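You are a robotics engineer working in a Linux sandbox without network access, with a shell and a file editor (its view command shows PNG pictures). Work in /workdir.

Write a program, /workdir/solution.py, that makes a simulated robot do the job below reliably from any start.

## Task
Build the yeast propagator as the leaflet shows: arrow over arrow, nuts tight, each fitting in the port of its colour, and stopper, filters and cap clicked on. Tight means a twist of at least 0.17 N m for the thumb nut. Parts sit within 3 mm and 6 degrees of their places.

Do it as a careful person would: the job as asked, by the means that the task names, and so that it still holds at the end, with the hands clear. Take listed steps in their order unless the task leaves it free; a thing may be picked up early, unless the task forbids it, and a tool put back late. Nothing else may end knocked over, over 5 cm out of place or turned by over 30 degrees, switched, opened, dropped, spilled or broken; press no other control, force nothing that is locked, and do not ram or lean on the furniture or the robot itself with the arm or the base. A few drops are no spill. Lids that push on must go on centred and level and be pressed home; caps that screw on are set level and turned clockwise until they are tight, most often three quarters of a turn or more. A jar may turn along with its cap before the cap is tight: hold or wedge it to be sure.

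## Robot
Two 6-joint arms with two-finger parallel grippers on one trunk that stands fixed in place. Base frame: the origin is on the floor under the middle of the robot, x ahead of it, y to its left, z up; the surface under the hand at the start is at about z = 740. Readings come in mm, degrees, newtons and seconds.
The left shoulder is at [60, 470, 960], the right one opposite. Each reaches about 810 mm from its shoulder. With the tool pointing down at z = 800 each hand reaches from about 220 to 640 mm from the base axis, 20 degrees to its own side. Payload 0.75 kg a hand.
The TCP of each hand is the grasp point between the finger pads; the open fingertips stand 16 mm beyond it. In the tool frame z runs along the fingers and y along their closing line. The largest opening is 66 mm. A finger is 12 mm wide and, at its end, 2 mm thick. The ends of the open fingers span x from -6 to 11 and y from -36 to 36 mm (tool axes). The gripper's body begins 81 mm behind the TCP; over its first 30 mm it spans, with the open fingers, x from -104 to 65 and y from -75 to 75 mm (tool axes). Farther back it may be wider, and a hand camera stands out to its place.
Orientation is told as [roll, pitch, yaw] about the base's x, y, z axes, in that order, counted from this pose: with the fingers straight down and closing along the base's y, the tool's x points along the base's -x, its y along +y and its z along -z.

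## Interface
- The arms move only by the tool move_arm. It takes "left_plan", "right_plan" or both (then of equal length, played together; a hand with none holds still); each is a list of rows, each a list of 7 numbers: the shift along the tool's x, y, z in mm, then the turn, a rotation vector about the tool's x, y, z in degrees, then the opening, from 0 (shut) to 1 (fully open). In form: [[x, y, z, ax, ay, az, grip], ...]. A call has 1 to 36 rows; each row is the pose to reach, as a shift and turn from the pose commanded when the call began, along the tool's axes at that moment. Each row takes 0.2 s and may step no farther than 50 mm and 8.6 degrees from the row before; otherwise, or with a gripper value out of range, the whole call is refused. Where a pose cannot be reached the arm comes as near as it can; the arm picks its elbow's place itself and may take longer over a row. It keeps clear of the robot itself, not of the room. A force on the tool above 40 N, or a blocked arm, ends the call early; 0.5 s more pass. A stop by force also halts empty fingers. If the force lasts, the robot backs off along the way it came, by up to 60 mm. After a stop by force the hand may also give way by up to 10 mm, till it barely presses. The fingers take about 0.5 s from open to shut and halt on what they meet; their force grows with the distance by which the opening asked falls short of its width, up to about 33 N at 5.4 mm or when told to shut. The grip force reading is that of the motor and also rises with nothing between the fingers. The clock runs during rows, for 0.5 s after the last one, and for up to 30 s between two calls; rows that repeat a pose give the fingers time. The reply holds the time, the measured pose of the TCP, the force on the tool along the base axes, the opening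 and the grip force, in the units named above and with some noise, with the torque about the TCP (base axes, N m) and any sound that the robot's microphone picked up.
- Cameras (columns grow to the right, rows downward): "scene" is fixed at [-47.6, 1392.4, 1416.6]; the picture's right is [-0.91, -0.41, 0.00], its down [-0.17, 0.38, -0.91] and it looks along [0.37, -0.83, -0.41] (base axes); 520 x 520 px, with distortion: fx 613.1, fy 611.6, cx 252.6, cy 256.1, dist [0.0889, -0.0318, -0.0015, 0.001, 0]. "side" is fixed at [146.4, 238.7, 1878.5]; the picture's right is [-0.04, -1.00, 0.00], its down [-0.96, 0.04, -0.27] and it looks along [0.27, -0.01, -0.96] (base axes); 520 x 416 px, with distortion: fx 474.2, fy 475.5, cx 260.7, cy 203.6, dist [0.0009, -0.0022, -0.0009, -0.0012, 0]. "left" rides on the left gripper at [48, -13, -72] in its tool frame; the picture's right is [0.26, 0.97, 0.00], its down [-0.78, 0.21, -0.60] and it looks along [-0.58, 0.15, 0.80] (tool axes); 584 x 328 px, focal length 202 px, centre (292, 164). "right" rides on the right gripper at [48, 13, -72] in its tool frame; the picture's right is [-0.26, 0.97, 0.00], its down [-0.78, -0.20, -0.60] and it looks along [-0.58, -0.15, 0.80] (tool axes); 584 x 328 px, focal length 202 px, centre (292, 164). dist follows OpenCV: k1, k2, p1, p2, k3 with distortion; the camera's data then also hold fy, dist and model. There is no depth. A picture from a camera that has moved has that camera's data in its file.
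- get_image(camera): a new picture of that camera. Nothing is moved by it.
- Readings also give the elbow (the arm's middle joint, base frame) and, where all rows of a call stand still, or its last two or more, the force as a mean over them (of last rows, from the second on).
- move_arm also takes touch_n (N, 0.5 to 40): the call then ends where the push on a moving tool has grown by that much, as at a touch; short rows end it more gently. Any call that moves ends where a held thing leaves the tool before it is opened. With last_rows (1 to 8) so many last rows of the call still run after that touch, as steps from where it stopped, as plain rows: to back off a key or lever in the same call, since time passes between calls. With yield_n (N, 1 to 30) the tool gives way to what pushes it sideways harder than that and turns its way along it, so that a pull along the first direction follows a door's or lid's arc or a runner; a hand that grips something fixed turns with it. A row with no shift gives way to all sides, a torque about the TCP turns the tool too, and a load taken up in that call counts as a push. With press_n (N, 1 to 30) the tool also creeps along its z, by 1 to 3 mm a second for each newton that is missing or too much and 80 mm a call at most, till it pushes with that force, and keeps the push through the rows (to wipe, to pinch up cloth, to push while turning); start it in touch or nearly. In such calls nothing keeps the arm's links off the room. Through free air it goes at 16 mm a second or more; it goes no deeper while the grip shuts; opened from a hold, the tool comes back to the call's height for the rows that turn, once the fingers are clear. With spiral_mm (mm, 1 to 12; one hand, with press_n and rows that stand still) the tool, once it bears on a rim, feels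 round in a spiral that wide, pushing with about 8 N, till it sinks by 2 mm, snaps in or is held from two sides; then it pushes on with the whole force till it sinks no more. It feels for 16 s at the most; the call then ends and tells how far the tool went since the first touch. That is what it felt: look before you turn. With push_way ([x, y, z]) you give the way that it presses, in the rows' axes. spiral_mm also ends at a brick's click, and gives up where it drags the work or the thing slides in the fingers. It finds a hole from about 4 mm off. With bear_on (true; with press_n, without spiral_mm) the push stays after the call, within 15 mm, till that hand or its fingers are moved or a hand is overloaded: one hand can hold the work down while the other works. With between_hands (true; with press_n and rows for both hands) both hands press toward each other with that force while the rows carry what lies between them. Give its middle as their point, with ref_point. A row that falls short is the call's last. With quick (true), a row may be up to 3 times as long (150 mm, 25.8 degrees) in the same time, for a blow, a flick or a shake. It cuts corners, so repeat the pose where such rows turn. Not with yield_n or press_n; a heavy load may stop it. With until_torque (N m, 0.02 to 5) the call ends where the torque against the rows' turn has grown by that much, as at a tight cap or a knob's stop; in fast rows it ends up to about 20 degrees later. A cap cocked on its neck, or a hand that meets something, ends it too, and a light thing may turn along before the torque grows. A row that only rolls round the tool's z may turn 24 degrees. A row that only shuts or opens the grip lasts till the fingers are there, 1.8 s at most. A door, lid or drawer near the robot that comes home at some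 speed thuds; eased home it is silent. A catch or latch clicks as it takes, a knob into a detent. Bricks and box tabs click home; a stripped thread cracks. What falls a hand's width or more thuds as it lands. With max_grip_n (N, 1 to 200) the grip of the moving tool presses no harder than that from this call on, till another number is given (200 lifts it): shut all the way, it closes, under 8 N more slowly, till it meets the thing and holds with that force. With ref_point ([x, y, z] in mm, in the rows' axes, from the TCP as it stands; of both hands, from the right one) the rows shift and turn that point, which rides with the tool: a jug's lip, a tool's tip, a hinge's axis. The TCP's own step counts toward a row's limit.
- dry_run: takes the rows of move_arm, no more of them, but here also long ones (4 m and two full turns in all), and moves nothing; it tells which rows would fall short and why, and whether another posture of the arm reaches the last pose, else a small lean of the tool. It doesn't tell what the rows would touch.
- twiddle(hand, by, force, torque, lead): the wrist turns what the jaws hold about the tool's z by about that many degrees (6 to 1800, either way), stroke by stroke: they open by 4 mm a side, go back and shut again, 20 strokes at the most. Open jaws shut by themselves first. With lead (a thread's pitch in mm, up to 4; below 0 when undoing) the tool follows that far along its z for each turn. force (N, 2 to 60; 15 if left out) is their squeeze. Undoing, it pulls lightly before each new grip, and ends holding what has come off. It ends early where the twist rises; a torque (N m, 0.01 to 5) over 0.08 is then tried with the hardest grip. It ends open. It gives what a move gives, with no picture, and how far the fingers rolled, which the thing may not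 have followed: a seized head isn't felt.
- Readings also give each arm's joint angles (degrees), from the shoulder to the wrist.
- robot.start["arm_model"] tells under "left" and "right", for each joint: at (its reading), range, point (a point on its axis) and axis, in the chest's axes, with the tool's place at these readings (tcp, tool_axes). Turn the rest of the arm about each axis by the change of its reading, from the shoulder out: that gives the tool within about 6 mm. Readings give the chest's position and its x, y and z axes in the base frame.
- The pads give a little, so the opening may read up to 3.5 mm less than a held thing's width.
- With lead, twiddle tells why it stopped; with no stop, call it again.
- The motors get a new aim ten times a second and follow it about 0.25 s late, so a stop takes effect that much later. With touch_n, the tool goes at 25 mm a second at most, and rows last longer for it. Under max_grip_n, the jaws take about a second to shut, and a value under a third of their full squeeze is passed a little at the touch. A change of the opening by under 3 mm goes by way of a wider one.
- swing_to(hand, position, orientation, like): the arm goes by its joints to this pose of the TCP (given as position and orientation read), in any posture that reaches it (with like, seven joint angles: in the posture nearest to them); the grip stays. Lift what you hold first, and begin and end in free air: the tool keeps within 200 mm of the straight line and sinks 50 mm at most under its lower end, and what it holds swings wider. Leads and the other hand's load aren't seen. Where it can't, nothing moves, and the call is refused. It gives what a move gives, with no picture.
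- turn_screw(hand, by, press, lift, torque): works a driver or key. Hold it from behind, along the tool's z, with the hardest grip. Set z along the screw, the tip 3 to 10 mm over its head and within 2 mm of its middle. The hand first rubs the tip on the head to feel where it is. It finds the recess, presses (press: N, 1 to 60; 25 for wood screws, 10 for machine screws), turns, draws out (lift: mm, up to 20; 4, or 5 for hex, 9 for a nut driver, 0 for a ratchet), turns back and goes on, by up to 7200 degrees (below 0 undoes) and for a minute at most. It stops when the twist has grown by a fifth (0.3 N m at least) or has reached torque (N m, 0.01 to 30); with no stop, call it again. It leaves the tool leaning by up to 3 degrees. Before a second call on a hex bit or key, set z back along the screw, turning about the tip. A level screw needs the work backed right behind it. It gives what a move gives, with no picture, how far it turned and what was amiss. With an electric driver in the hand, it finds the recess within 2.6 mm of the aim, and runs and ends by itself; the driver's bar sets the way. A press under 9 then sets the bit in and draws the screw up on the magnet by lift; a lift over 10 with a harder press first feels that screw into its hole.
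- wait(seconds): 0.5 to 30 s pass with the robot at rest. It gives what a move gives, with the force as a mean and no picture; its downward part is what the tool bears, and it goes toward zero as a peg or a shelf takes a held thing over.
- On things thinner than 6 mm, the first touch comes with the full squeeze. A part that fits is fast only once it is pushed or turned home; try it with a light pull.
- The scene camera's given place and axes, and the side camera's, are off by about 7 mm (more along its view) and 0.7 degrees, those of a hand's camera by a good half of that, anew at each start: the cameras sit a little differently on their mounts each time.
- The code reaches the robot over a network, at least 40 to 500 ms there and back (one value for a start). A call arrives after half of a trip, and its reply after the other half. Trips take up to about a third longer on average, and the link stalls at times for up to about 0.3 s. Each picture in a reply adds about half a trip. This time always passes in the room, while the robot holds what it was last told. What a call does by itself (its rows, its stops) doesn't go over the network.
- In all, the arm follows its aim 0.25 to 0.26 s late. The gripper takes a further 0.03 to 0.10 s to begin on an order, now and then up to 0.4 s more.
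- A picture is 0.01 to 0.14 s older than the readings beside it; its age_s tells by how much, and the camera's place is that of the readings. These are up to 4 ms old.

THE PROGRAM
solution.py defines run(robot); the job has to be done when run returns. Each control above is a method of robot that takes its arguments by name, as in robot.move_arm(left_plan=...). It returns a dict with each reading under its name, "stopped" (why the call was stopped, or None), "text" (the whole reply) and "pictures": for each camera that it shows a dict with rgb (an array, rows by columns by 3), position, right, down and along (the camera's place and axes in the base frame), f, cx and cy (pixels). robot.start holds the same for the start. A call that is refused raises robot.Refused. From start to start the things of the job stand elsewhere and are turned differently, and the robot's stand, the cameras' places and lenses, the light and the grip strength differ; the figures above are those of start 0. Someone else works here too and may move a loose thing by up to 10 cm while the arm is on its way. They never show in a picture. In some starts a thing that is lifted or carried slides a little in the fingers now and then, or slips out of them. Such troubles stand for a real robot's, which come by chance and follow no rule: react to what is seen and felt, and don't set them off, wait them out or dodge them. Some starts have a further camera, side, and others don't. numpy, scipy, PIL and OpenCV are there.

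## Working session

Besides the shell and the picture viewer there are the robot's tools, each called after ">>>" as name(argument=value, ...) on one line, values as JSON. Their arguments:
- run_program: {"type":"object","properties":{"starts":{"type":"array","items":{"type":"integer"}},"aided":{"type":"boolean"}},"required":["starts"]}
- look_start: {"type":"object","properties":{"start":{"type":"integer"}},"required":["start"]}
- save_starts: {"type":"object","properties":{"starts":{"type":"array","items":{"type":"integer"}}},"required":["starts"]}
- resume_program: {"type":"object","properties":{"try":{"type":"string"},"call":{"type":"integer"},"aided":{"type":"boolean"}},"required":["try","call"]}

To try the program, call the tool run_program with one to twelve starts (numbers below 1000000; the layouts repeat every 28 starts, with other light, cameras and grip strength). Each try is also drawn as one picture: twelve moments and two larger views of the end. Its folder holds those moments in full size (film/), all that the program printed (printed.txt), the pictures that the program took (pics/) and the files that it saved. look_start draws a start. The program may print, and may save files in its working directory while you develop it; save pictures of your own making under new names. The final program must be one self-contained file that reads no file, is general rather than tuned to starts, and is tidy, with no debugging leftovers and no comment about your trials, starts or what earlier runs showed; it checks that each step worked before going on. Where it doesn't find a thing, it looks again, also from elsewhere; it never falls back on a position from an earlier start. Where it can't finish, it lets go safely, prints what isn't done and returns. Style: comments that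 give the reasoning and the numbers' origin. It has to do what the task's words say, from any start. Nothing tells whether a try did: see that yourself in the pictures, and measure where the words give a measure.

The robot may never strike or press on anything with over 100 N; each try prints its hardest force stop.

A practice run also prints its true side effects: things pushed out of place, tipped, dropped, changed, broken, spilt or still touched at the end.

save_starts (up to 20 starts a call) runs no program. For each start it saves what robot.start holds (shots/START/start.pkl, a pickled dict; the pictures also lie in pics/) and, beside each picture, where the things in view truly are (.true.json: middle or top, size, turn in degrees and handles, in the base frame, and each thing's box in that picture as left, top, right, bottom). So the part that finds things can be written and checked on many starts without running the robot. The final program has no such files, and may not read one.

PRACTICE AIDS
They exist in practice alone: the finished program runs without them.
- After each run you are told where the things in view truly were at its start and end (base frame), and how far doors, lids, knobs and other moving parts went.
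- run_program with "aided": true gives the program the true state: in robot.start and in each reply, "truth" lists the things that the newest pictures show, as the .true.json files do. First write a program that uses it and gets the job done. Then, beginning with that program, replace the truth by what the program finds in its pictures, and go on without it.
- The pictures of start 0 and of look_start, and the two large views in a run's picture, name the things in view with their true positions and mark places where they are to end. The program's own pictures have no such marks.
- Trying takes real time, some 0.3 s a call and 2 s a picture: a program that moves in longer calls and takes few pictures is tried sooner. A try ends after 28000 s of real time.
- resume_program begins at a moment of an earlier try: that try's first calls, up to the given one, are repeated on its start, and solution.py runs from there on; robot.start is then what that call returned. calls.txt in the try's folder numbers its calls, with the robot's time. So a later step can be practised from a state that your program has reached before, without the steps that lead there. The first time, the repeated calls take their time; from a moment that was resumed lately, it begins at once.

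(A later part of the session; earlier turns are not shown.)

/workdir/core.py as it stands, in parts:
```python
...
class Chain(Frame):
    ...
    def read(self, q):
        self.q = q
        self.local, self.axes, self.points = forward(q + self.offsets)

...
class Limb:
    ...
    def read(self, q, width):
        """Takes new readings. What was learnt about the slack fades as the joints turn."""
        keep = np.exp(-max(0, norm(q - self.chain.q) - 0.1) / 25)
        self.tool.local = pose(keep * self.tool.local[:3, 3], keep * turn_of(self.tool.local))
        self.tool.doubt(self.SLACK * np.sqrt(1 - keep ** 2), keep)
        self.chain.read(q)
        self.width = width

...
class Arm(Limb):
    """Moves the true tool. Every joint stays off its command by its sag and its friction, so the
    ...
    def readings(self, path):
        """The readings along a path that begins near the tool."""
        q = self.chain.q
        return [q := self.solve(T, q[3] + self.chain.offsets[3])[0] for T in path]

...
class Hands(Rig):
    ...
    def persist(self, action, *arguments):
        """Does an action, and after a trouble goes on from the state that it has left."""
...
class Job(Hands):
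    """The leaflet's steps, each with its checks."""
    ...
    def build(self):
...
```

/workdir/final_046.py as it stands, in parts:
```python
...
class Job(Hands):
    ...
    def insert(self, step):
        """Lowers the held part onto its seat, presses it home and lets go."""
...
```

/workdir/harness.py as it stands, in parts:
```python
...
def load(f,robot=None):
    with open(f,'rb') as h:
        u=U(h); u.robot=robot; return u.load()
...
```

>>> run_program(starts=[74,75,76,77,79,80,81,82,83,84,86,87])

```text
start 74: the program ran to its end; ended at 2240 s after 1371 calls; force stops 0; side effects: none; picture: runs/046_start74/film.png
truly, at the start (base frame, mm): propagator stand middle [500.0, 254.0, 821.0], turned -90.0 degrees; culture vessel middle [357.0, 444.0, 792.0], turned -86.0 degrees; baffle cage middle [347.0, 80.0, 782.0], turned -90.0 degrees; impeller middle [292.0, -54.0, 754.0], turned -76.0 degrees; impeller middle [324.0, -176.0, 754.0], turned -125.0 degrees; vessel gasket middle [347.0, 642.0, 746.0], turned -74.0 degrees; head plate middle [558.0, 516.0, 754.0], turned -86.0 degrees; acidity probe middle [589.0, 22.0, 820.0], turned -93.0 degrees; oxygen probe middle [586.0, -24.0, 820.0], turned -93.0 degrees; temperature probe middle [583.0, -70.0, 820.0], turned -93.0 degrees; air pipe middle [580.0, -116.0, 815.0], turned -93.0 degrees; sample pipe middle [578.0, -161.0, 815.0], turned -93.0 degrees; exhaust condenser middle [575.0, -207.0, 867.0], turned -93.0 degrees; thumb nut middle [405.0, -34.0, 752.0], turned 18.0 degrees; thumb nut middle [362.0, -93.0, 752.0], turned 26.0 degrees; thumb nut middle [433.0, -197.0, 752.0], turned -16.0 degrees
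truly, at the end (base frame, mm): propagator stand middle [501.0, 254.0, 821.0], turned -90.0 degrees; culture vessel middle [501.0, 253.0, 826.0], turned -115.0 degrees; baffle cage middle [501.0, 255.0, 821.0], turned -89.0 degrees; impeller middle [501.0, 254.0, 805.0], turned -29.0 degrees; impeller middle [501.0, 255.0, 833.0], turned -89.0 degrees; vessel gasket middle [501.0, 254.0, 877.0], turned -146.0 degrees; head plate middle [501.0, 254.0, 897.0], turned -90.0 degrees; acidity probe middle [539.0, 276.0, 869.0], turned -80.0 degrees; oxygen probe middle [538.0, 233.0, 869.0], turned 18.0 degrees; temperature probe middle [502.0, 211.0, 869.0], turned 29.0 degrees; air pipe middle [501.0, 297.0, 864.0], turned 40.0 degrees; sample pipe middle [464.0, 232.0, 864.0], turned 60.0 degrees; exhaust condenser middle [501.0, 254.0, 930.0], turned 44.0 degrees; thumb nut middle [453.0, 186.0, 901.0], turned -42.0 degrees; thumb nut middle [453.0, 322.0, 901.0], turned 33.0 degrees; thumb nut middle [584.0, 254.0, 901.0], turned -49.0 degrees
The propagator is built.

start 75: the program ran to its end; ended at 2748 s after 1471 calls; force stops 0; side effects: none; picture: runs/046_start75/film.png
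truly, at the start (base frame, mm): propagator stand middle [490.0, 150.0, 821.0], turned -90.0 degrees; culture vessel middle [342.0, 350.0, 792.0], turned -100.0 degrees; baffle cage middle [342.0, -24.0, 782.0], turned -91.0 degrees; impeller middle [312.0, -155.0, 754.0], turned -112.0 degrees; impeller middle [302.0, -240.0, 754.0], turned -96.0 degrees; vessel gasket middle [344.0, 533.0, 746.0], turned -108.0 degrees; head plate middle [548.0, 430.0, 754.0], turned -87.0 degrees; acidity probe middle [663.0, -45.0, 820.0], turned -94.0 degrees; oxygen probe middle [659.0, -91.0, 820.0], turned -94.0 degrees; temperature probe middle [656.0, -137.0, 820.0], turned -94.0 degrees; air pipe middle [653.0, -183.0, 815.0], turned -94.0 degrees; sample pipe middle [650.0, -229.0, 815.0], turned -94.0 degrees; exhaust condenser middle [647.0, -275.0, 867.0], turned -94.0 degrees; thumb nut middle [407.0, -135.0, 752.0], turned 15.0 degrees; thumb nut middle [429.0, -211.0, 752.0], turned -20.0 degrees; thumb nut middle [372.0, -201.0, 752.0], turned 5.0 degrees
truly, at the end (base frame, mm): propagator stand middle [491.0, 151.0, 821.0], turned -89.0 degrees; culture vessel middle [492.0, 150.0, 826.0], turned -118.0 degrees; baffle cage middle [492.0, 149.0, 821.0], turned -89.0 degrees; impeller middle [492.0, 149.0, 805.0], turned -120.0 degrees; impeller middle [492.0, 149.0, 833.0], turned -59.0 degrees; vessel gasket middle [491.0, 151.0, 877.0], turned -167.0 degrees; head plate middle [491.0, 150.0, 897.0], turned -89.0 degrees; acidity probe middle [529.0, 172.0, 869.0], turned 50.0 degrees; oxygen probe middle [529.0, 129.0, 869.0], turned 31.0 degrees; temperature probe middle [492.0, 107.0, 869.0], turned 41.0 degrees; air pipe middle [491.0, 194.0, 864.0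], turned 43.0 degrees; sample pipe middle [454.0, 129.0, 864.0], turned 57.0 degrees; exhaust condenser middle [491.0, 150.0, 930.0], turned 32.0 degrees; thumb nut middle [444.0, 82.0, 901.0], turned -7.0 degrees; thumb nut middle [574.0, 151.0, 901.0], turned 8.0 degrees; thumb nut middle [442.0, 218.0, 901.0], turned 21.0 degrees
The propagator is built.

start 76: the program ran to its end; ended at 2032 s after 1218 calls; force stops 0; side effects: none; picture: runs/046_start76/film.png
truly, at the start (base frame, mm): propagator stand middle [490.0, 250.0, 821.0], turned -90.0 degrees; culture vessel middle [371.0, 455.0, 792.0], turned -89.0 degrees; baffle cage middle [343.0, 72.0, 782.0], turned -88.0 degrees; impeller middle [320.0, -33.0, 754.0], turned -89.0 degrees; impeller middle [282.0, -106.0, 754.0], turned -87.0 degrees; vessel gasket middle [351.0, 630.0, 746.0], turned -89.0 degrees; head plate middle [556.0, 548.0, 754.0], turned -91.0 degrees; acidity probe middle [579.0, 96.0, 820.0], turned -72.0 degrees; oxygen probe middle [593.0, 52.0, 820.0], turned -72.0 degrees; temperature probe middle [607.0, 8.0, 820.0], turned -72.0 degrees; air pipe middle [621.0, -35.0, 815.0], turned -72.0 degrees; sample pipe middle [635.0, -79.0, 815.0], turned -72.0 degrees; exhaust condenser middle [649.0, -123.0, 867.0], turned -72.0 degrees; thumb nut middle [376.0, -44.0, 752.0], turned 3.0 degrees; thumb nut middle [339.0, -108.0, 752.0], turned -18.0 degrees; thumb nut middle [410.0, -121.0, 752.0], turned 31.0 degrees
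truly, at the end (base frame, mm): propagator stand middle [490.0, 250.0, 821.0], turned -90.0 degrees; culture vessel middle [491.0, 249.0, 826.0], turned -118.0 degrees; baffle cage middle [492.0, 248.0, 821.0], turned -90.0 degrees; impeller middle [492.0, 248.0, 833.0], turned -30.0 degrees; impeller middle [492.0, 248.0, 805.0], turned -30.0 degrees; vessel gasket middle [490.0, 250.0, 877.0], turned -149.0 degrees; head plate middle [491.0, 250.0, 897.0], turned -90.0 degrees; acidity probe middle [528.0, 272.0, 869.0], turned -48.0 degrees; oxygen probe middle [528.0, 229.0, 869.0], turned -129.0 degrees; temperature probe middle [491.0, 207.0, 869.0], turned 67.0 degrees; air pipe middle [491.0, 293.0, 864.0], turned 71.0 degrees; sample pipe middle [453.0, 229.0, 864.0], turned 50.0 degrees; exhaust condenser middle [491.0, 250.0, 930.0], turned 38.0 degrees; thumb nut middle [442.0, 318.0, 901.0], turned 11.0 degrees; thumb nut middle [573.0, 250.0, 901.0], turned -31.0 degrees; thumb nut middle [443.0, 182.0, 901.0], turned 18.0 degrees
The propagator is built.

start 77: the program did not end by itself; ended at 101 s after 49 calls; force stops 0; side effects: none; picture: runs/046_start77/film.png
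truly, at the start (base frame, mm): propagator stand middle [515.0, 253.0, 821.0], turned -89.0 degrees; culture vessel middle [350.0, 450.0, 792.0], turned -91.0 degrees; baffle cage middle [348.0, 71.0, 782.0], turned -92.0 degrees; impeller middle [301.0, -52.0, 754.0], turned -85.0 degrees; impeller middle [307.0, -141.0, 754.0], turned -60.0 degrees; vessel gasket middle [329.0, 645.0, 746.0], turned -94.0 degrees; head plate middle [548.0, 544.0, 754.0], turned -87.0 degrees; acidity probe middle [543.0, 42.0, 820.0], turned -84.0 degrees; oxygen probe middle [548.0, -4.0, 820.0], turned -84.0 degrees; temperature probe middle [554.0, -49.0, 820.0], turned -84.0 degrees; air pipe middle [559.0, -95.0, 815.0], turned -84.0 degrees; sample pipe middle [564.0, -141.0, 815.0], turned -84.0 degrees; exhaust condenser middle [569.0, -186.0, 867.0], turned -84.0 degrees; thumb nut middle [425.0, -49.0, 752.0], turned -7.0 degrees; thumb nut middle [407.0, -118.0, 752.0], turned 6.0 degrees; thumb nut middle [428.0, -186.0, 752.0], turned -26.0 degrees
truly, at the end (base frame, mm): propagator stand middle [515.0, 253.0, 821.0], turned -89.0 degrees; culture vessel middle [315.0, 372.0, 792.0], turned -89.0 degrees; baffle cage middle [348.0, 71.0, 782.0], turned -92.0 degrees; impeller middle [301.0, -52.0, 754.0], turned -85.0 degrees; impeller middle [307.0, -141.0, 754.0], turned -60.0 degrees; vessel gasket middle [329.0, 645.0, 746.0], turned -94.0 degrees; head plate middle [548.0, 544.0, 754.0], turned -87.0 degrees; acidity probe middle [543.0, 42.0, 820.0], turned -84.0 degrees; oxygen probe middle [548.0, -4.0, 820.0], turned -84.0 degrees; temperature probe middle [554.0, -49.0, 820.0], turned -84.0 degrees; air pipe middle [559.0, -95.0, 815.0], turned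 -84.0 degrees; sample pipe middle [564.0, -141.0, 815.0], turned -84.0 degrees; exhaust condenser middle [569.0, -186.0, 867.0], turned -84.0 degrees; thumb nut middle [425.0, -49.0, 752.0], turned -7.0 degrees; thumb nut middle [407.0, -118.0, 752.0], turned 6.0 degrees; thumb nut middle [428.0, -186.0, 752.0], turned -26.0 degrees
the vessel is not where it was; trying again

start 79: the simulator could not run this start; take another

start 80: the program ran to its end; ended at 2269 s after 1370 calls; force stops 0; side effects: none; picture: runs/046_start80/film.png
truly, at the start (base frame, mm): propagator stand middle [526.0, 242.0, 821.0], turned -91.0 degrees; culture vessel middle [334.0, 337.0, 792.0], turned -87.0 degrees; baffle cage middle [338.0, 159.0, 782.0], turned -86.0 degrees; impeller middle [303.0, 14.0, 754.0], turned -114.0 degrees; impeller middle [304.0, -136.0, 754.0], turned -116.0 degrees; vessel gasket middle [340.0, 610.0, 746.0], turned -104.0 degrees; head plate middle [557.0, 538.0, 754.0], turned -90.0 degrees; acidity probe middle [600.0, 17.0, 820.0], turned -98.0 degrees; oxygen probe middle [594.0, -28.0, 820.0], turned -98.0 degrees; temperature probe middle [587.0, -74.0, 820.0], turned -98.0 degrees; air pipe middle [581.0, -119.0, 815.0], turned -98.0 degrees; sample pipe middle [574.0, -165.0, 815.0], turned -98.0 degrees; exhaust condenser middle [567.0, -211.0, 867.0], turned -98.0 degrees; thumb nut middle [377.0, 3.0, 752.0], turned 22.0 degrees; thumb nut middle [386.0, -51.0, 752.0], turned 39.0 degrees; thumb nut middle [380.0, -130.0, 752.0], turned 21.0 degrees
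truly, at the end (base frame, mm): propagator stand middle [525.0, 246.0, 821.0], turned -94.0 degrees; culture vessel middle [525.0, 245.0, 826.0], turned -104.0 degrees; baffle cage middle [525.0, 243.0, 821.0], turned -93.0 degrees; impeller middle [526.0, 243.0, 805.0], turned -94.0 degrees; impeller middle [525.0, 244.0, 833.0], turned -94.0 degrees; vessel gasket middle [525.0, 244.0, 877.0], turned -158.0 degrees; head plate middle [525.0, 245.0, 897.0], turned -94.0 degrees; acidity probe middle [564.0, 264.0, 869.0], turned -103.0 degrees; oxygen probe middle [561.0, 221.0, 869.0], turned -133.0 degrees; temperature probe middle [522.0, 202.0, 869.0], turned 36.0 degrees; air pipe middle [528.0, 287.0, 864.0], turned 45.0 degrees; sample pipe middle [486.0, 225.0, 864.0], turned 96.0 degrees; exhaust condenser middle [525.0, 244.0, 930.0], turned 46.0 degrees; thumb nut middle [473.0, 181.0, 901.0], turned -30.0 degrees; thumb nut middle [607.0, 240.0, 901.0], turned 37.0 degrees; thumb nut middle [482.0, 317.0, 901.0], turned 24.0 degrees
The propagator is built.

start 81: the simulator could not run this start; take another

start 82: the program ran to its end; ended at 2655 s after 1531 calls; force stops 0; side effects: none; picture: runs/046_start82/film.png
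truly, at the start (base frame, mm): propagator stand middle [530.0, 141.0, 821.0], turned -82.0 degrees; culture vessel middle [331.0, 211.0, 792.0], turned -90.0 degrees; baffle cage middle [327.0, -7.0, 782.0], turned -90.0 degrees; impeller middle [301.0, -124.0, 754.0], turned -67.0 degrees; impeller middle [283.0, -229.0, 754.0], turned -88.0 degrees; vessel gasket middle [327.0, 448.0, 746.0], turned -95.0 degrees; head plate middle [553.0, 405.0, 754.0], turned -96.0 degrees; acidity probe middle [679.0, -50.0, 820.0], turned -112.0 degrees; oxygen probe middle [662.0, -93.0, 820.0], turned -112.0 degrees; temperature probe middle [645.0, -135.0, 820.0], turned -112.0 degrees; air pipe middle [628.0, -178.0, 815.0], turned -112.0 degrees; sample pipe middle [611.0, -221.0, 815.0], turned -112.0 degrees; exhaust condenser middle [594.0, -264.0, 867.0], turned -112.0 degrees; thumb nut middle [378.0, -114.0, 752.0], turned 3.0 degrees; thumb nut middle [514.0, -166.0, 752.0], turned -26.0 degrees; thumb nut middle [400.0, -229.0, 752.0], turned -35.0 degrees
truly, at the end (base frame, mm): propagator stand middle [531.0, 142.0, 821.0], turned -82.0 degrees; culture vessel middle [531.0, 143.0, 826.0], turned -103.0 degrees; baffle cage middle [532.0, 143.0, 821.0], turned -83.0 degrees; impeller middle [532.0, 143.0, 805.0], turned -22.0 degrees; impeller middle [532.0, 143.0, 833.0], turned -16.0 degrees; vessel gasket middle [531.0, 143.0, 877.0], turned -119.0 degrees; head plate middle [531.0, 141.0, 897.0], turned -82.0 degrees; acidity probe middle [565.0, 168.0, 869.0], turned 28.0 degrees; oxygen probe middle [571.0, 125.0, 869.0], turned 17.0 degrees; temperature probe middle [537.0, 99.0, 869.0], turned -6.0 degrees; air pipe middle [525.0, 184.0, 864.0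], turned 25.0 degrees; sample pipe middle [497.0, 115.0, 864.0], turned 68.0 degrees; exhaust condenser middle [530.0, 141.0, 930.0], turned 38.0 degrees; thumb nut middle [493.0, 68.0, 901.0], turned -12.0 degrees; thumb nut middle [474.0, 203.0, 901.0], turned -2.0 degrees; thumb nut middle [613.0, 153.0, 901.0], turned 1.0 degrees
the left arm was stopped: stopped in row 10 (left hand): the held thing left the tool; the commanded pose is now the measured one; trying again
The propagator is built.

start 83: the simulator could not run this start; take another

start 84: the program ran to its end; ended at 2233 s after 1277 calls; force stops 0; side effects: none; picture: runs/046_start84/film.png
truly, at the start (base frame, mm): propagator stand middle [506.0, 259.0, 821.0], turned -90.0 degrees; culture vessel middle [353.0, 445.0, 792.0], turned -90.0 degrees; baffle cage middle [323.0, 101.0, 782.0], turned -88.0 degrees; impeller middle [338.0, -29.0, 754.0], turned -86.0 degrees; impeller middle [332.0, -107.0, 754.0], turned -102.0 degrees; vessel gasket middle [344.0, 644.0, 746.0], turned -73.0 degrees; head plate middle [559.0, 513.0, 754.0], turned -85.0 degrees; acidity probe middle [573.0, 93.0, 820.0], turned -77.0 degrees; oxygen probe middle [584.0, 48.0, 820.0], turned -77.0 degrees; temperature probe middle [594.0, 3.0, 820.0], turned -77.0 degrees; air pipe middle [604.0, -42.0, 815.0], turned -77.0 degrees; sample pipe middle [615.0, -87.0, 815.0], turned -77.0 degrees; exhaust condenser middle [625.0, -131.0, 867.0], turned -77.0 degrees; thumb nut middle [422.0, 12.0, 752.0], turned 7.0 degrees; thumb nut middle [422.0, -76.0, 752.0], turned -9.0 degrees; thumb nut middle [501.0, -220.0, 752.0], turned 8.0 degrees
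truly, at the end (base frame, mm): propagator stand middle [506.0, 260.0, 821.0], turned -90.0 degrees; culture vessel middle [505.0, 260.0, 826.0], turned -120.0 degrees; baffle cage middle [505.0, 258.0, 821.0], turned -90.0 degrees; impeller middle [505.0, 258.0, 805.0], turned -31.0 degrees; impeller middle [505.0, 259.0, 833.0], turned -91.0 degrees; vessel gasket middle [506.0, 259.0, 877.0], turned -143.0 degrees; head plate middle [506.0, 259.0, 897.0], turned -91.0 degrees; acidity probe middle [543.0, 280.0, 869.0], turned -71.0 degrees; oxygen probe middle [543.0, 238.0, 869.0], turned -120.0 degrees; temperature probe middle [506.0, 216.0, 869.0], turned 59.0 degrees; air pipe middle [506.0, 302.0, 864.0], turned 79.0 degrees; sample pipe middle [469.0, 238.0, 864.0], turned 90.0 degrees; exhaust condenser middle [506.0, 259.0, 930.0], turned 50.0 degrees; thumb nut middle [589.0, 259.0, 901.0], turned -26.0 degrees; thumb nut middle [459.0, 328.0, 901.0], turned -19.0 degrees; thumb nut middle [458.0, 192.0, 901.0], turned 40.0 degrees
the nut 3 is not where it was; trying again
The propagator is built.

start 86: the program ran to its end; ended at 2404 s after 1516 calls; force stops 0; side effects: none; picture: runs/046_start86/film.png
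truly, at the start (base frame, mm): propagator stand middle [524.0, 157.0, 821.0], turned -88.0 degrees; culture vessel middle [342.0, 353.0, 792.0], turned -88.0 degrees; baffle cage middle [314.0, 64.0, 782.0], turned -91.0 degrees; impeller middle [329.0, -150.0, 754.0], turned -124.0 degrees; impeller middle [315.0, -254.0, 754.0], turned -78.0 degrees; vessel gasket middle [331.0, 564.0, 746.0], turned -83.0 degrees; head plate middle [552.0, 470.0, 754.0], turned -86.0 degrees; acidity probe middle [606.0, -65.0, 820.0], turned -71.0 degrees; oxygen probe middle [621.0, -109.0, 820.0], turned -71.0 degrees; temperature probe middle [636.0, -152.0, 820.0], turned -71.0 degrees; air pipe middle [650.0, -196.0, 815.0], turned -71.0 degrees; sample pipe middle [665.0, -239.0, 815.0], turned -71.0 degrees; exhaust condenser middle [680.0, -283.0, 867.0], turned -71.0 degrees; thumb nut middle [280.0, -58.0, 752.0], turned -1.0 degrees; thumb nut middle [342.0, -58.0, 752.0], turned -21.0 degrees; thumb nut middle [414.0, -185.0, 752.0], turned 22.0 degrees
truly, at the end (base frame, mm): propagator stand middle [525.0, 157.0, 821.0], turned -88.0 degrees; culture vessel middle [525.0, 157.0, 826.0], turned -85.0 degrees; baffle cage middle [526.0, 156.0, 821.0], turned -88.0 degrees; impeller middle [526.0, 156.0, 805.0], turned -88.0 degrees; impeller middle [525.0, 156.0, 833.0], turned -29.0 degrees; vessel gasket middle [525.0, 157.0, 877.0], turned -121.0 degrees; head plate middle [526.0, 157.0, 897.0], turned -88.0 degrees; acidity probe middle [562.0, 180.0, 869.0], turned 41.0 degrees; oxygen probe middle [564.0, 137.0, 869.0], turned 52.0 degrees; temperature probe middle [527.0, 114.0, 869.0], turned 26.0 degrees; air pipe middle [524.0, 200.0, 864.0],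 turned 18.0 degrees; sample pipe middle [489.0, 134.0, 864.0], turned 52.0 degrees; exhaust condenser middle [526.0, 157.0, 930.0], turned 41.0 degrees; thumb nut middle [608.0, 160.0, 901.0], turned -21.0 degrees; thumb nut middle [480.0, 88.0, 901.0], turned -43.0 degrees; thumb nut middle [475.0, 223.0, 901.0], turned 40.0 degrees
The propagator is built.

start 87: the simulator could not run this start; take another
```

```bash
cd /workdir && ls -la runs/046_start77/ runs/046_start77/pics | head -60; cat runs/046_start77/printed.txt; tail -22 runs/046_start77/calls.txt | cut -c1-260
```

```text
runs/046_start77/:
total 1192
drwxr-xr-x   4 agent agent    4096 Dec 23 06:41 .
drwxr-xr-x 148 agent agent    4096 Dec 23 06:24 ..
-rw-r--r--   1 agent agent     935 Jan  1  1970 calls.txt
drwxr-xr-x   2 agent agent    4096 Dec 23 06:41 film
-rw-r--r--   1 agent agent 1081470 Jan  1  1970 film.png
drwxr-xr-x   2 agent agent    4096 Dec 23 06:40 pics
-rw-r--r--   1 agent agent      45 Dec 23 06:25 printed.txt
-rw-r--r--   1 agent agent  107713 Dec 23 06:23 solution.py

runs/046_start77/pics:
total 6036
drwxr-xr-x 2 agent agent   4096 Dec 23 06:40 .
drwxr-xr-x 4 agent agent   4096 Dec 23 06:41 ..
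-rw-r--r-- 1 agent agent    196 Jan  1  1970 000_left.json
-rw-r--r-- 1 agent agent 235791 Jan  1  1970 000_left.png
-rw-r--r-- 1 agent agent    195 Jan  1  1970 000_right.json
-rw-r--r-- 1 agent agent 232081 Jan  1  1970 000_right.png
-rw-r--r-- 1 agent agent    274 Jan  1  1970 000_scene.json
-rw-r--r-- 1 agent agent 343995 Jan  1  1970 000_scene.png
-rw-r--r-- 1 agent agent    275 Jan  1  1970 000_side.json
-rw-r--r-- 1 agent agent 299840 Jan  1  1970 000_side.png
-rw-r--r-- 1 agent agent    197 Jan  1  1970 005_left.json
-rw-r--r-- 1 agent agent 238656 Jan  1  1970 005_left.png
-rw-r--r-- 1 agent agent    196 Jan  1  1970 007_left.json
-rw-r--r-- 1 agent agent 240680 Jan  1  1970 007_left.png
-rw-r--r-- 1 agent agent    196 Jan  1  1970 010_left.json
-rw-r--r-- 1 agent agent 244808 Jan  1  1970 010_left.png
-rw-r--r-- 1 agent agent    194 Jan  1  1970 012_left.json
-rw-r--r-- 1 agent agent 243511 Jan  1  1970 012_left.png
-rw-r--r-- 1 agent agent    194 Jan  1  1970 015_left.json
-rw-r--r-- 1 agent agent 235997 Jan  1  1970 015_left.png
-rw-r--r-- 1 agent agent    197 Jan  1  1970 018_left.json
-rw-r--r-- 1 agent agent 230518 Jan  1  1970 018_left.png
-rw-r--r-- 1 agent agent    196 Jan  1  1970 021_left.json
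-rw-r--r-- 1 agent agent 229675 Jan  1  1970 021_left.png
-rw-r--r-- 1 agent agent    197 Jan  1  1970 023_left.json
-rw-r--r-- 1 agent agent 229634 Jan  1  1970 023_left.png
-rw-r--r-- 1 agent agent    195 Jan  1  1970 026_left.json
-rw-r--r-- 1 agent agent 232476 Jan  1  1970 026_left.png
-rw-r--r-- 1 agent agent    197 Jan  1  1970 028_left.json
-rw-r--r-- 1 agent agent 234046 Jan  1  1970 028_left.png
-rw-r--r-- 1 agent agent    198 Jan  1  1970 032_right.json
-rw-r--r-- 1 agent agent 235541 Jan  1  1970 032_right.png
-rw-r--r-- 1 agent agent    197 Jan  1  1970 034_right.json
-rw-r--r-- 1 agent agent 226056 Jan  1  1970 034_right.png
-rw-r--r-- 1 agent agent    196 Jan  1  1970 037_right.json
-rw-r--r-- 1 agent agent 211692 Jan  1  1970 037_right.png
-rw-r--r-- 1 agent agent    195 Jan  1  1970 039_right.json
-rw-r--r-- 1 agent agent 220791 Jan  1  1970 039_right.png
-rw-r--r-- 1 agent agent    198 Jan  1  1970 042_right.json
-rw-r--r-- 1 agent agent 234956 Jan  1  1970 042_right.png
-rw-r--r-- 1 agent agent    194 Jan  1  1970 044_right.json
-rw-r--r-- 1 agent agent 242092 Jan  1  1970 044_right.png
-rw-r--r-- 1 agent agent    197 Jan  1  1970 047_right.json
-rw-r--r-- 1 agent agent 235958 Jan  1  1970 047_right.png
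-rw-r--r-- 1 agent agent    197 Jan  1  1970 049_right.json
-rw-r--r-- 1 agent agent 233253 Jan  1  1970 049_right.png
-rw-r--r-- 1 agent agent    197 Jan  1  1970 052_right.json
the vessel is not where it was; trying again
28 48.1 s move_arm
29 48.2 s get_image
30 50.4 s move_arm
31 50.5 s get_image
32 55.8 s move_arm
33 55.9 s get_image
34 58.4 s move_arm
35 58.4 s get_image
36 63.7 s move_arm
37 63.8 s get_image
38 67.2 s move_arm
39 67.3 s get_image
40 69.8 s move_arm
41 70.0 s get_image
42 71.9 s move_arm
43 91.9 s move_arm
44 92.0 s get_image
45 93.2 s wait
46 94.6 s move_arm
47 96.0 s move_arm
48 100.6 s move_arm
49 100.7 s get_image
```

View /workdir/runs/046_start77/film.png

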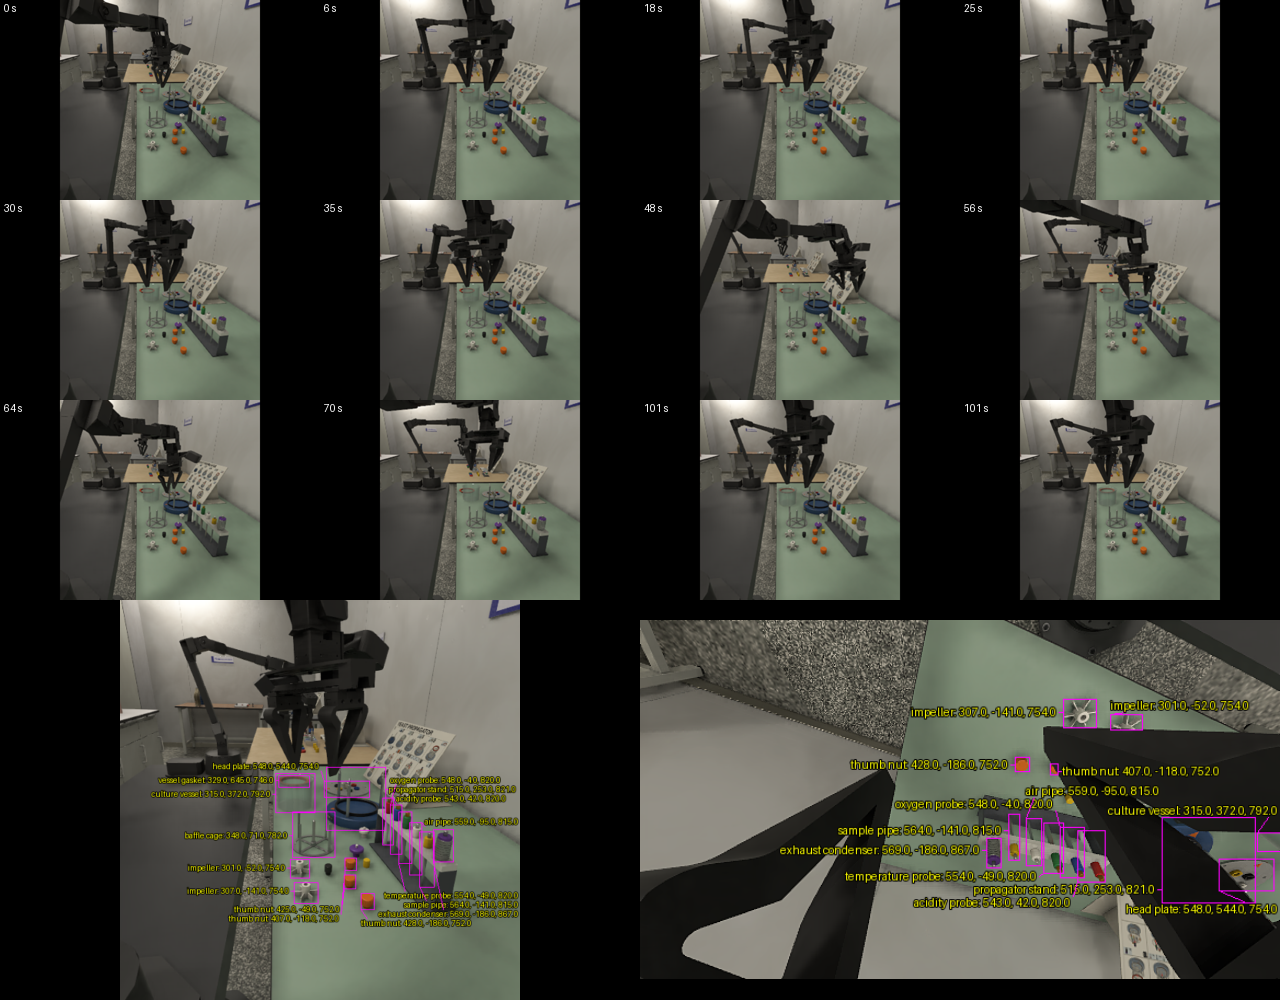

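```bash
cd /workdir && ls runs/046_start77/pics/*.png | xargs -n1 basename | tr '\n' ' '; echo; cat runs/046_start77/calls.txt | tr '\n' ';' | cut -c1-900; echo; cat runs/046_start77/pics/052_right.json; echo; for d in runs/046_start*; do echo $d $(stat -c %y $d/printed.txt | cut -c12-19) $(stat -c %y $d/pics | cut -c12-19); done; cat plan.py | head -70; ls shots | tr '\n' ' '; nproc; free -g
```

```text
000_left.png 000_right.png 000_scene.png 000_side.png 005_left.png 007_left.png 010_left.png 012_left.png 015_left.png 018_left.png 021_left.png 023_left.png 026_left.png 028_left.png 032_right.png 034_right.png 037_right.png 039_right.png 042_right.png 044_right.png 047_right.png 049_right.png 052_right.png 056_left.png 062_left.png 
1 1.5 s swing_to;2 3.3 s swing_to;3 5.7 s move_arm;4 5.8 s get_image;5 8.3 s move_arm;6 8.4 s get_image;7 11.4 s move_arm;8 11.5 s get_image;9 13.9 s move_arm;10 14.0 s get_image;11 17.9 s move_arm;12 18.0 s get_image;13 24.6 s move_arm;14 24.7 s get_image;15 29.8 s move_arm;16 29.9 s get_image;17 32.1 s move_arm;18 32.2 s get_image;19 35.3 s move_arm;20 35.4 s get_image;21 37.9 s move_arm;22 38.0 s get_image;23 41.6 s move_arm;24 43.6 s move_arm;25 43.7 s get_image;26 46.0 s move_arm;27 46.0 s get_image;28 48.1 s move_arm;29 48.2 s get_image;30 50.4 s move_arm;31 50.5 s get_image;32 55.8 s move_arm;33 55.9 s get_image;34 58.4 s move_arm;35 58.4 s get_image;36 63.7 s move_arm;37 63.8 s get_image;38 67.2 s move_arm;39 67.3 s get_image;40 69.8 s move_arm;41 70.0 s get_image;42 71.9 s move_arm;43 91.9 s move_arm;44 92.0 s get_image;45 93.2 s wait;46 94.6 s move_arm;47 96.0 s move_arm;48 100

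{"position": [291.0, -210.1, 1181.4], "right": [-0.5061, 0.8602, -0.064], "down": [0.7844, 0.4898, 0.3807], "along": [0.3587, 0.1425, -0.9225], "f": 201.5, "cx": 292.0, "cy": 164.0, "age_s": 0.045}
runs/046_start74 07:30:50 07:30:45
runs/046_start75 07:38:11 07:38:06
runs/046_start76 07:26:26 07:26:21
runs/046_start77 06:25:20 06:40:40
runs/046_start79 06:24:35 06:25:21
runs/046_start80 07:32:01 07:31:56
runs/046_start81 06:24:36 06:25:22
runs/046_start82 07:39:19 07:39:14
runs/046_start83 06:24:30 06:25:15
runs/046_start84 07:30:26 07:30:22
runs/046_start86 07:36:07 07:36:03
runs/046_start87 06:24:29 06:25:15
"""offline dry run of all plans on the true layouts"""
import sys,types,pickle,time,traceback,harness,lay
import core as c, numpy as np
from core import *
np.set_printoptions(precision=0)
def build(s):
    d=pickle.load(open(f'shots/{s}/start.pkl','rb')); job=Job(types.SimpleNamespace(start=d,Refused=KeyError)); P=job.parts
    T=lay.things(s); cnt={}
    N={'propagator stand':('stand',90),'culture vessel':('vessel',0),'vessel gasket':('gasket',0),'head plate':('head plate',90),'baffle cage':('baffle cage',45),'impeller':('impeller ',0),'thumb nut':('nut ',0),'acidity probe':('rack',0)}
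    for t in T:
        if t['name'] in N:
            n,o=N[t['name']]
            if n[-1]==' ': cnt[n]=cnt.get(n,0)+1; n+=str(cnt[n])
            P[n].local=pose((*t['centre'][:2],TABLE),Z*(t['yaw']+o))
    if not P['rack'].local[2,3]:
        t=[t for t in T if t['name']=='exhaust condenser'][0]; P['rack'].local=pose((*t['centre'][:2],TABLE),Z*t['yaw'])@pose(-230*X)
    job.world.things+=[t for t in P.values() if t.pose[2,3]>700]
    rng=np.random.default_rng(s+SEED)
    for t in P.values():
        if t.pose[2,3]<700:
            pts=np.vstack([carry(k.pose,k.shape.skin) for k in job.world.things])
            while True:
                p=rng.uniform((430,P['stand'].pose[1,3]-430),(550,P['stand'].pose[1,3]-120))
                g=norm(pts[:,:2]-p,axis=1).min()
                if 40<g<(55 if HARD else 200) and carry(inverse(P['rack'].pose),(*p,0))[1]*0==0 and (carry(inverse(P['rack'].pose),(*p,0))[1]<0 or carry(inverse(P['rack'].pose),(*p,0))[0]<-40): break
            t.local=pose((*p,TABLE)); job.world.things.append(t)
    for a in job.both: a.read(a.solve(PARKED[a.side])[0],OPEN)
    return job
def one(s):
    job=build(s); out=[]; st=dict(gap=99,spare=99,n=0)
    def follow(arm,path,**o):
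        pts=job.obstacles(arm,skip=[st['thing']]); q=arm.chain.q
        for T in path:
            q,sp=arm.solve(T,q[3]); st['spare']=min(st['spare'],sp)
            if not((q>LOWEST).all() and (q<HIGHEST).all()): out.append(f'!LIMIT {arm.side} {q}')
            g=job.clearance(arm,T,arm.width,pts)
            if g<min(st['gap'],-.5):
                st['c'].append(f"@{traceback.extract_stack()[-2].name}/{traceback.extract_stack()[-3].name} {arm.side[0]} {T[:3,3]} {g:.0f} "+min(job.world.things,key=lambda t:99 if t is st['thing'] else job.clearance(arm,T,arm.width,carry(t.pose,t.shape.skin))).name)
            st['gap']=min(st['gap'],g)
        arm.read(q,arm.opening or arm.width); st['n']+=len(path)+4
        return dict(text='click',left_wrist_torque=[0,0,.5])
    def grip(arm,o,**k):
        arm.width=o or arm.width-13*bool(arm.opening); arm.opening=o
    def hop(arm,q,rate=0): follow(arm,[arm.place(q)])
    Arm.hop=hop; Job.check_seat=lambda *a:0
    def press(a,f,p): job.clicks+=1
    Arm.follow=follow; Arm.grip=grip; Arm.press=press
    job.look=lambda *a:1.0; job.report=lambda *a:0; job.twist=lambda r:(1,1); job.reply={'left_wrist_force':[0,0,0],'right_wrist_force':[0,0,0],'left_grasp_force':0,'right_grasp_force':0}
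    def log(*a):
        if a[0]=='choose': st['c'].append(f"{a[1][0]}{min(a[3]):.0f}/{np.argmin(a[3])}")
        if a[0]=='meet': st['c'].append('m'+','.join(f'{x:.0f}' for x in a[1]))
        if a[0]=='seat': st['c'].append(f"s{a[2]:.0f}")
        if a[0]=='travel' and a[4]<min(a[3],3)-1: st['c'].append(f"T{a[4]}")
        if a[0]=='down' and '-d' in sys.argv: print(st['thing'].name,a[1],np.array2string(a[8],precision=1),a[9],a[10])
        if a[0]=='stroke': st['c'].append(f"k{a[2]}")
    c.log=log
    take=job.take
    def tk(arm,thing,hold,tool,lift):
        k=job.cost(arm,thing.pose@tool,lift,hold.opening,job.obstacles(arm,skip=[thing])); st['used']=max(st['used'],k); st['c'].append(f'<{arm.side[0]}{k:.0f}t{180-lean(tool):.0f}>'); take(arm,thing,hold,tool,lift)
    job.take=tk
    t0=time.time()
    st.update(c=[]); boxed=job.boxed_in()
    if boxed: out.append('!boxed '+str([b.name for b in boxed]))
    for step,aside in [(b,True) for b in boxed]+[(b,False) for b in BODY+NUTS+FITTINGS]:
        st.update(thing=job.parts[step.name],gap=99,spare=99,c=[],used=0)
        try:
            job.mount(step,aside)
            if step in NUTS and not aside: job.turns[step.name]=4.6; job.run_down(step)
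        except Trouble as e:
            out.append(f'!{step.name}: {e} {st["c"]} {st["thing"].pose[:2,3]} {job.stand.pose[:2,3]} {job.parts["rack"].pose[:2,3]} {turn_of(job.parts["rack"].pose)}')
0 1 10 11 12 13 14 15 16 17 18 19 2 20 21 22 23 24 25 26 27 3 4 5 6 7 8 9 2
               total        used        free      shared  buff/cache   available
Mem:               3           0           3           0           0           3
Swap:              0           0           0
```

>>> save_starts(starts=[77])

```text
shots/77: start.pkl, pics/000_scene.true.json, pics/000_right.true.json, pics/000_left.true.json, pics/000_side.true.json
```

```bash
cd /workdir && cat > t58.py <<'EOF'
import sys,types,pickle,time,glob,json,faulthandler,resource,harness
import core as c, numpy as np
from core import *
from PIL import Image
faulthandler.dump_traceback_later(100,exit=True)
d=pickle.load(open('shots/77/start.pkl','rb'))
pics=[f for f in sorted(glob.glob('runs/046_start77/pics/*.png')) if '/000_' not in f]
class End(Exception): pass
def get_image(camera):
    if not pics: raise End()
    f=pics.pop(0); assert camera in f,(camera,f)
    p=json.load(open(f[:-3]+'json')); p['rgb']=np.array(Image.open(f).convert('RGB'))
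    print('picture',f[-13:],round(time.time()-t0,1),resource.getrusage(0).ru_maxrss//1024,'MB',flush=True)
    return dict(pictures={camera:p})
job=Job(types.SimpleNamespace(start=d,Refused=KeyError,get_image=get_image))
job.call=lambda *a,**k:None; job.note=lambda:None
def follow(arm,path,**o):
    print('  follow',arm.side,len(path),path[-1][:3,3],round(time.time()-t0,1),flush=True)
    arm.read(arm.readings(path)[-1],arm.opening)
Arm.follow=follow; Arm.hop=lambda arm,q,rate=0:(print('  hop',arm.side),arm.read(q,arm.width)); Arm.grip=lambda *a,**k:None
c.log=lambda *a:print('   ',*[harness.fmt(x) for x in a],flush=True) if a[0] in('look','travel','TROUBLE') else None
t0=time.time()
try:
    job.persist(job.survey); job.build()
except End: print('all pictures used; next call would be get_image',time.time()-t0)
EOF
timeout 200 python t58.py 2>&1 | tail -42 | cut -c1-200
```

```text
  follow left 5 [ 440.  180. 1030.] 0.1
picture /023_left.png 0.1 107 MB
  follow left 9 [ 400.   60. 1010.] 0.1
picture /026_left.png 0.1 108 MB
  follow left 6 [ 300.  100. 1010.] 0.1
picture /028_left.png 0.1 108 MB
  follow left 13 [ 290.  520. 1080.] 0.1
  follow right 4 [ 300. -300. 1030.] 0.1
picture 032_right.png 0.2 109 MB
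  follow right 5 [ 430. -250. 1010.] 0.2
picture 034_right.png 0.2 109 MB
  follow right 4 [ 520. -150. 1010.] 0.2
picture 037_right.png 0.2 110 MB
  follow right 5 [ 420.  -80. 1010.] 0.2
picture 039_right.png 0.2 110 MB
  follow right 20 [ 380. -180. 1000.] 0.2
picture 042_right.png 0.2 111 MB
  follow right 6 [ 330.    0. 1000.] 0.2
picture 044_right.png 0.2 112 MB
  follow right 20 [ 380. -100. 1000.] 0.2
picture 047_right.png 0.2 112 MB
  follow right 11 [ 290. -120. 1040.] 0.2
picture 049_right.png 0.3 113 MB
  follow right 6 [ 320. -200. 1100.] 0.3
picture 052_right.png 0.3 113 MB
  follow right 4 [ 290. -330. 1080.] 0.3
    travel left 0 20 49
  follow left 9 [339.61 515.87 910.  ] 15.2
picture /056_left.png 15.3 416 MB
    look l vessel:0.08 stand:0.36
    TROUBLE Trouble('the vessel is not where it was')
the vessel is not where it was; trying again
  follow left 1 [340.53 514.87 919.46] 15.3
  follow right 1 [ 321.56 -198.13 1109.37] 15.3
    travel right 0 20 50
  follow right 8 [ 290. -330. 1080.] 15.3
    travel left 0 20 50
  follow left 12 [ 326.69  495.8  1000.  ] 15.4
picture /062_left.png 15.4 416 MB
    travel left 0 20 50
  follow left 12 [ 298.9   454.24 1000.  ] 15.4
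all pictures used; next call would be get_image 15.439912557601929
```

```bash
cd /workdir && cmp solution.py final_046.py && cat > solution.py <<'EOF'
import sys, time, faulthandler
sys.path.insert(0, '/workdir')
import final_046 as f
class End(BaseException): pass
class Watch:
    def __init__(s, r): s.r, s.start, s.Refused, s.n, s.file = r, r.start, r.Refused, 0, open('watch.txt', 'w')
    def __getattr__(s, name):
        def call(**k):
            s.n += 1
            if s.n > 75: raise End()
            faulthandler.dump_traceback_later(150, exit=True, file=s.file)
            t = time.time(); out = getattr(s.r, name)(**k)
            print(s.n, name, round(time.time() - t, 1), file=s.file, flush=True)
            return out
        return call
def run(robot):
    try: f.run(Watch(robot))
    except End: print('end of the test')
    faulthandler.cancel_dump_traceback_later()
EOF
```

```text
(no output)
```

>>> run_program(starts=[77], aided=true)

```text
start 77: the program ran to its end; ended at 135 s after 75 calls; force stops 0; side effects: yp vessel is still touched; picture: runs/048_start77/film.png
truly, at the start (base frame, mm): propagator stand middle [515.0, 253.0, 821.0], turned -89.0 degrees; culture vessel middle [350.0, 450.0, 792.0], turned -91.0 degrees; baffle cage middle [348.0, 71.0, 782.0], turned -92.0 degrees; impeller middle [301.0, -52.0, 754.0], turned -85.0 degrees; impeller middle [307.0, -141.0, 754.0], turned -60.0 degrees; vessel gasket middle [329.0, 645.0, 746.0], turned -94.0 degrees; head plate middle [548.0, 544.0, 754.0], turned -87.0 degrees; acidity probe middle [543.0, 42.0, 820.0], turned -84.0 degrees; oxygen probe middle [548.0, -4.0, 820.0], turned -84.0 degrees; temperature probe middle [554.0, -49.0, 820.0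], turned -84.0 degrees; air pipe middle [559.0, -95.0, 815.0], turned -84.0 degrees; sample pipe middle [564.0, -141.0, 815.0], turned -84.0 degrees; exhaust condenser middle [569.0, -186.0, 867.0], turned -84.0 degrees; thumb nut middle [425.0, -49.0, 752.0], turned -7.0 degrees; thumb nut middle [407.0, -118.0, 752.0], turned 6.0 degrees; thumb nut middle [428.0, -186.0, 752.0], turned -26.0 degrees
truly, at the end (base frame, mm): propagator stand middle [515.0, 253.0, 821.0], turned -89.0 degrees; culture vessel middle [513.0, 252.0, 849.0], turned -101.0 degrees; baffle cage middle [348.0, 71.0, 782.0], turned -92.0 degrees; impeller middle [301.0, -52.0, 754.0], turned -85.0 degrees; impeller middle [307.0, -141.0, 754.0], turned -60.0 degrees; vessel gasket middle [329.0, 645.0, 746.0], turned -94.0 degrees; head plate middle [548.0, 544.0, 754.0], turned -87.0 degrees; acidity probe middle [543.0, 42.0, 820.0], turned -84.0 degrees; oxygen probe middle [548.0, -4.0, 820.0], turned -84.0 degrees; temperature probe middle [554.0, -49.0, 820.0], turned -84.0 degrees; air pipe middle [559.0, -95.0, 815.0], turned -84.0 degrees; sample pipe middle [564.0, -141.0, 815.0], turned -84.0 degrees; exhaust condenser middle [569.0, -186.0, 867.0], turned -84.0 degrees; thumb nut middle [425.0, -49.0, 752.0], turned -7.0 degrees; thumb nut middle [407.0, -118.0, 752.0], turned 6.0 degrees; thumb nut middle [428.0, -186.0, 752.0], turned -26.0 degrees
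the vessel is not where it was; trying again
end of the test
```

```bash
cd /workdir && cp final_046.py solution.py && d=$(ls -d runs/*_start77 | tail -1) && echo $d && tail -36 $d/watch.txt | tr '\n' ';'; echo; sed -n 42,56p $d/calls.txt | tr '\n' ';'
```

```text
runs/048_start77
40 move_arm 1.1;41 get_image 0.8;42 move_arm 0.8;43 move_arm 5.8;44 get_image 0.8;45 wait 0.5;46 move_arm 0.6;47 move_arm 0.5;48 move_arm 1.7;49 get_image 0.8;50 move_arm 1.6;51 get_image 0.5;52 move_arm 1.5;53 get_image 0.8;54 move_arm 2.3;55 get_image 0.5;56 move_arm 1.3;57 get_image 0.7;58 swing_to 0.6;59 swing_to 0.4;60 swing_to 0.5;61 swing_to 0.6;62 move_arm 1.0;63 move_arm 1.6;64 get_image 0.9;65 move_arm 4.3;66 move_arm 4.7;67 get_image 0.7;68 get_image 0.6;69 swing_to 1.3;70 swing_to 0.9;71 get_image 0.5;72 get_image 0.5;73 swing_to 1.6;74 swing_to 1.1;75 swing_to 0.8;
42 71.5 s move_arm;43 87.8 s move_arm;44 87.8 s get_image;45 89.0 s wait;46 90.4 s move_arm;47 91.8 s move_arm;48 96.4 s move_arm;49 96.5 s get_image;50 100.8 s move_arm;51 100.9 s get_image;52 104.8 s move_arm;53 105.0 s get_image;54 109.8 s move_arm;55 109.9 s get_image;56 112.2 s move_arm;
```

```bash
cd /workdir && cmp solution.py runs/046_start74/solution.py && echo same
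```

```text
same
```

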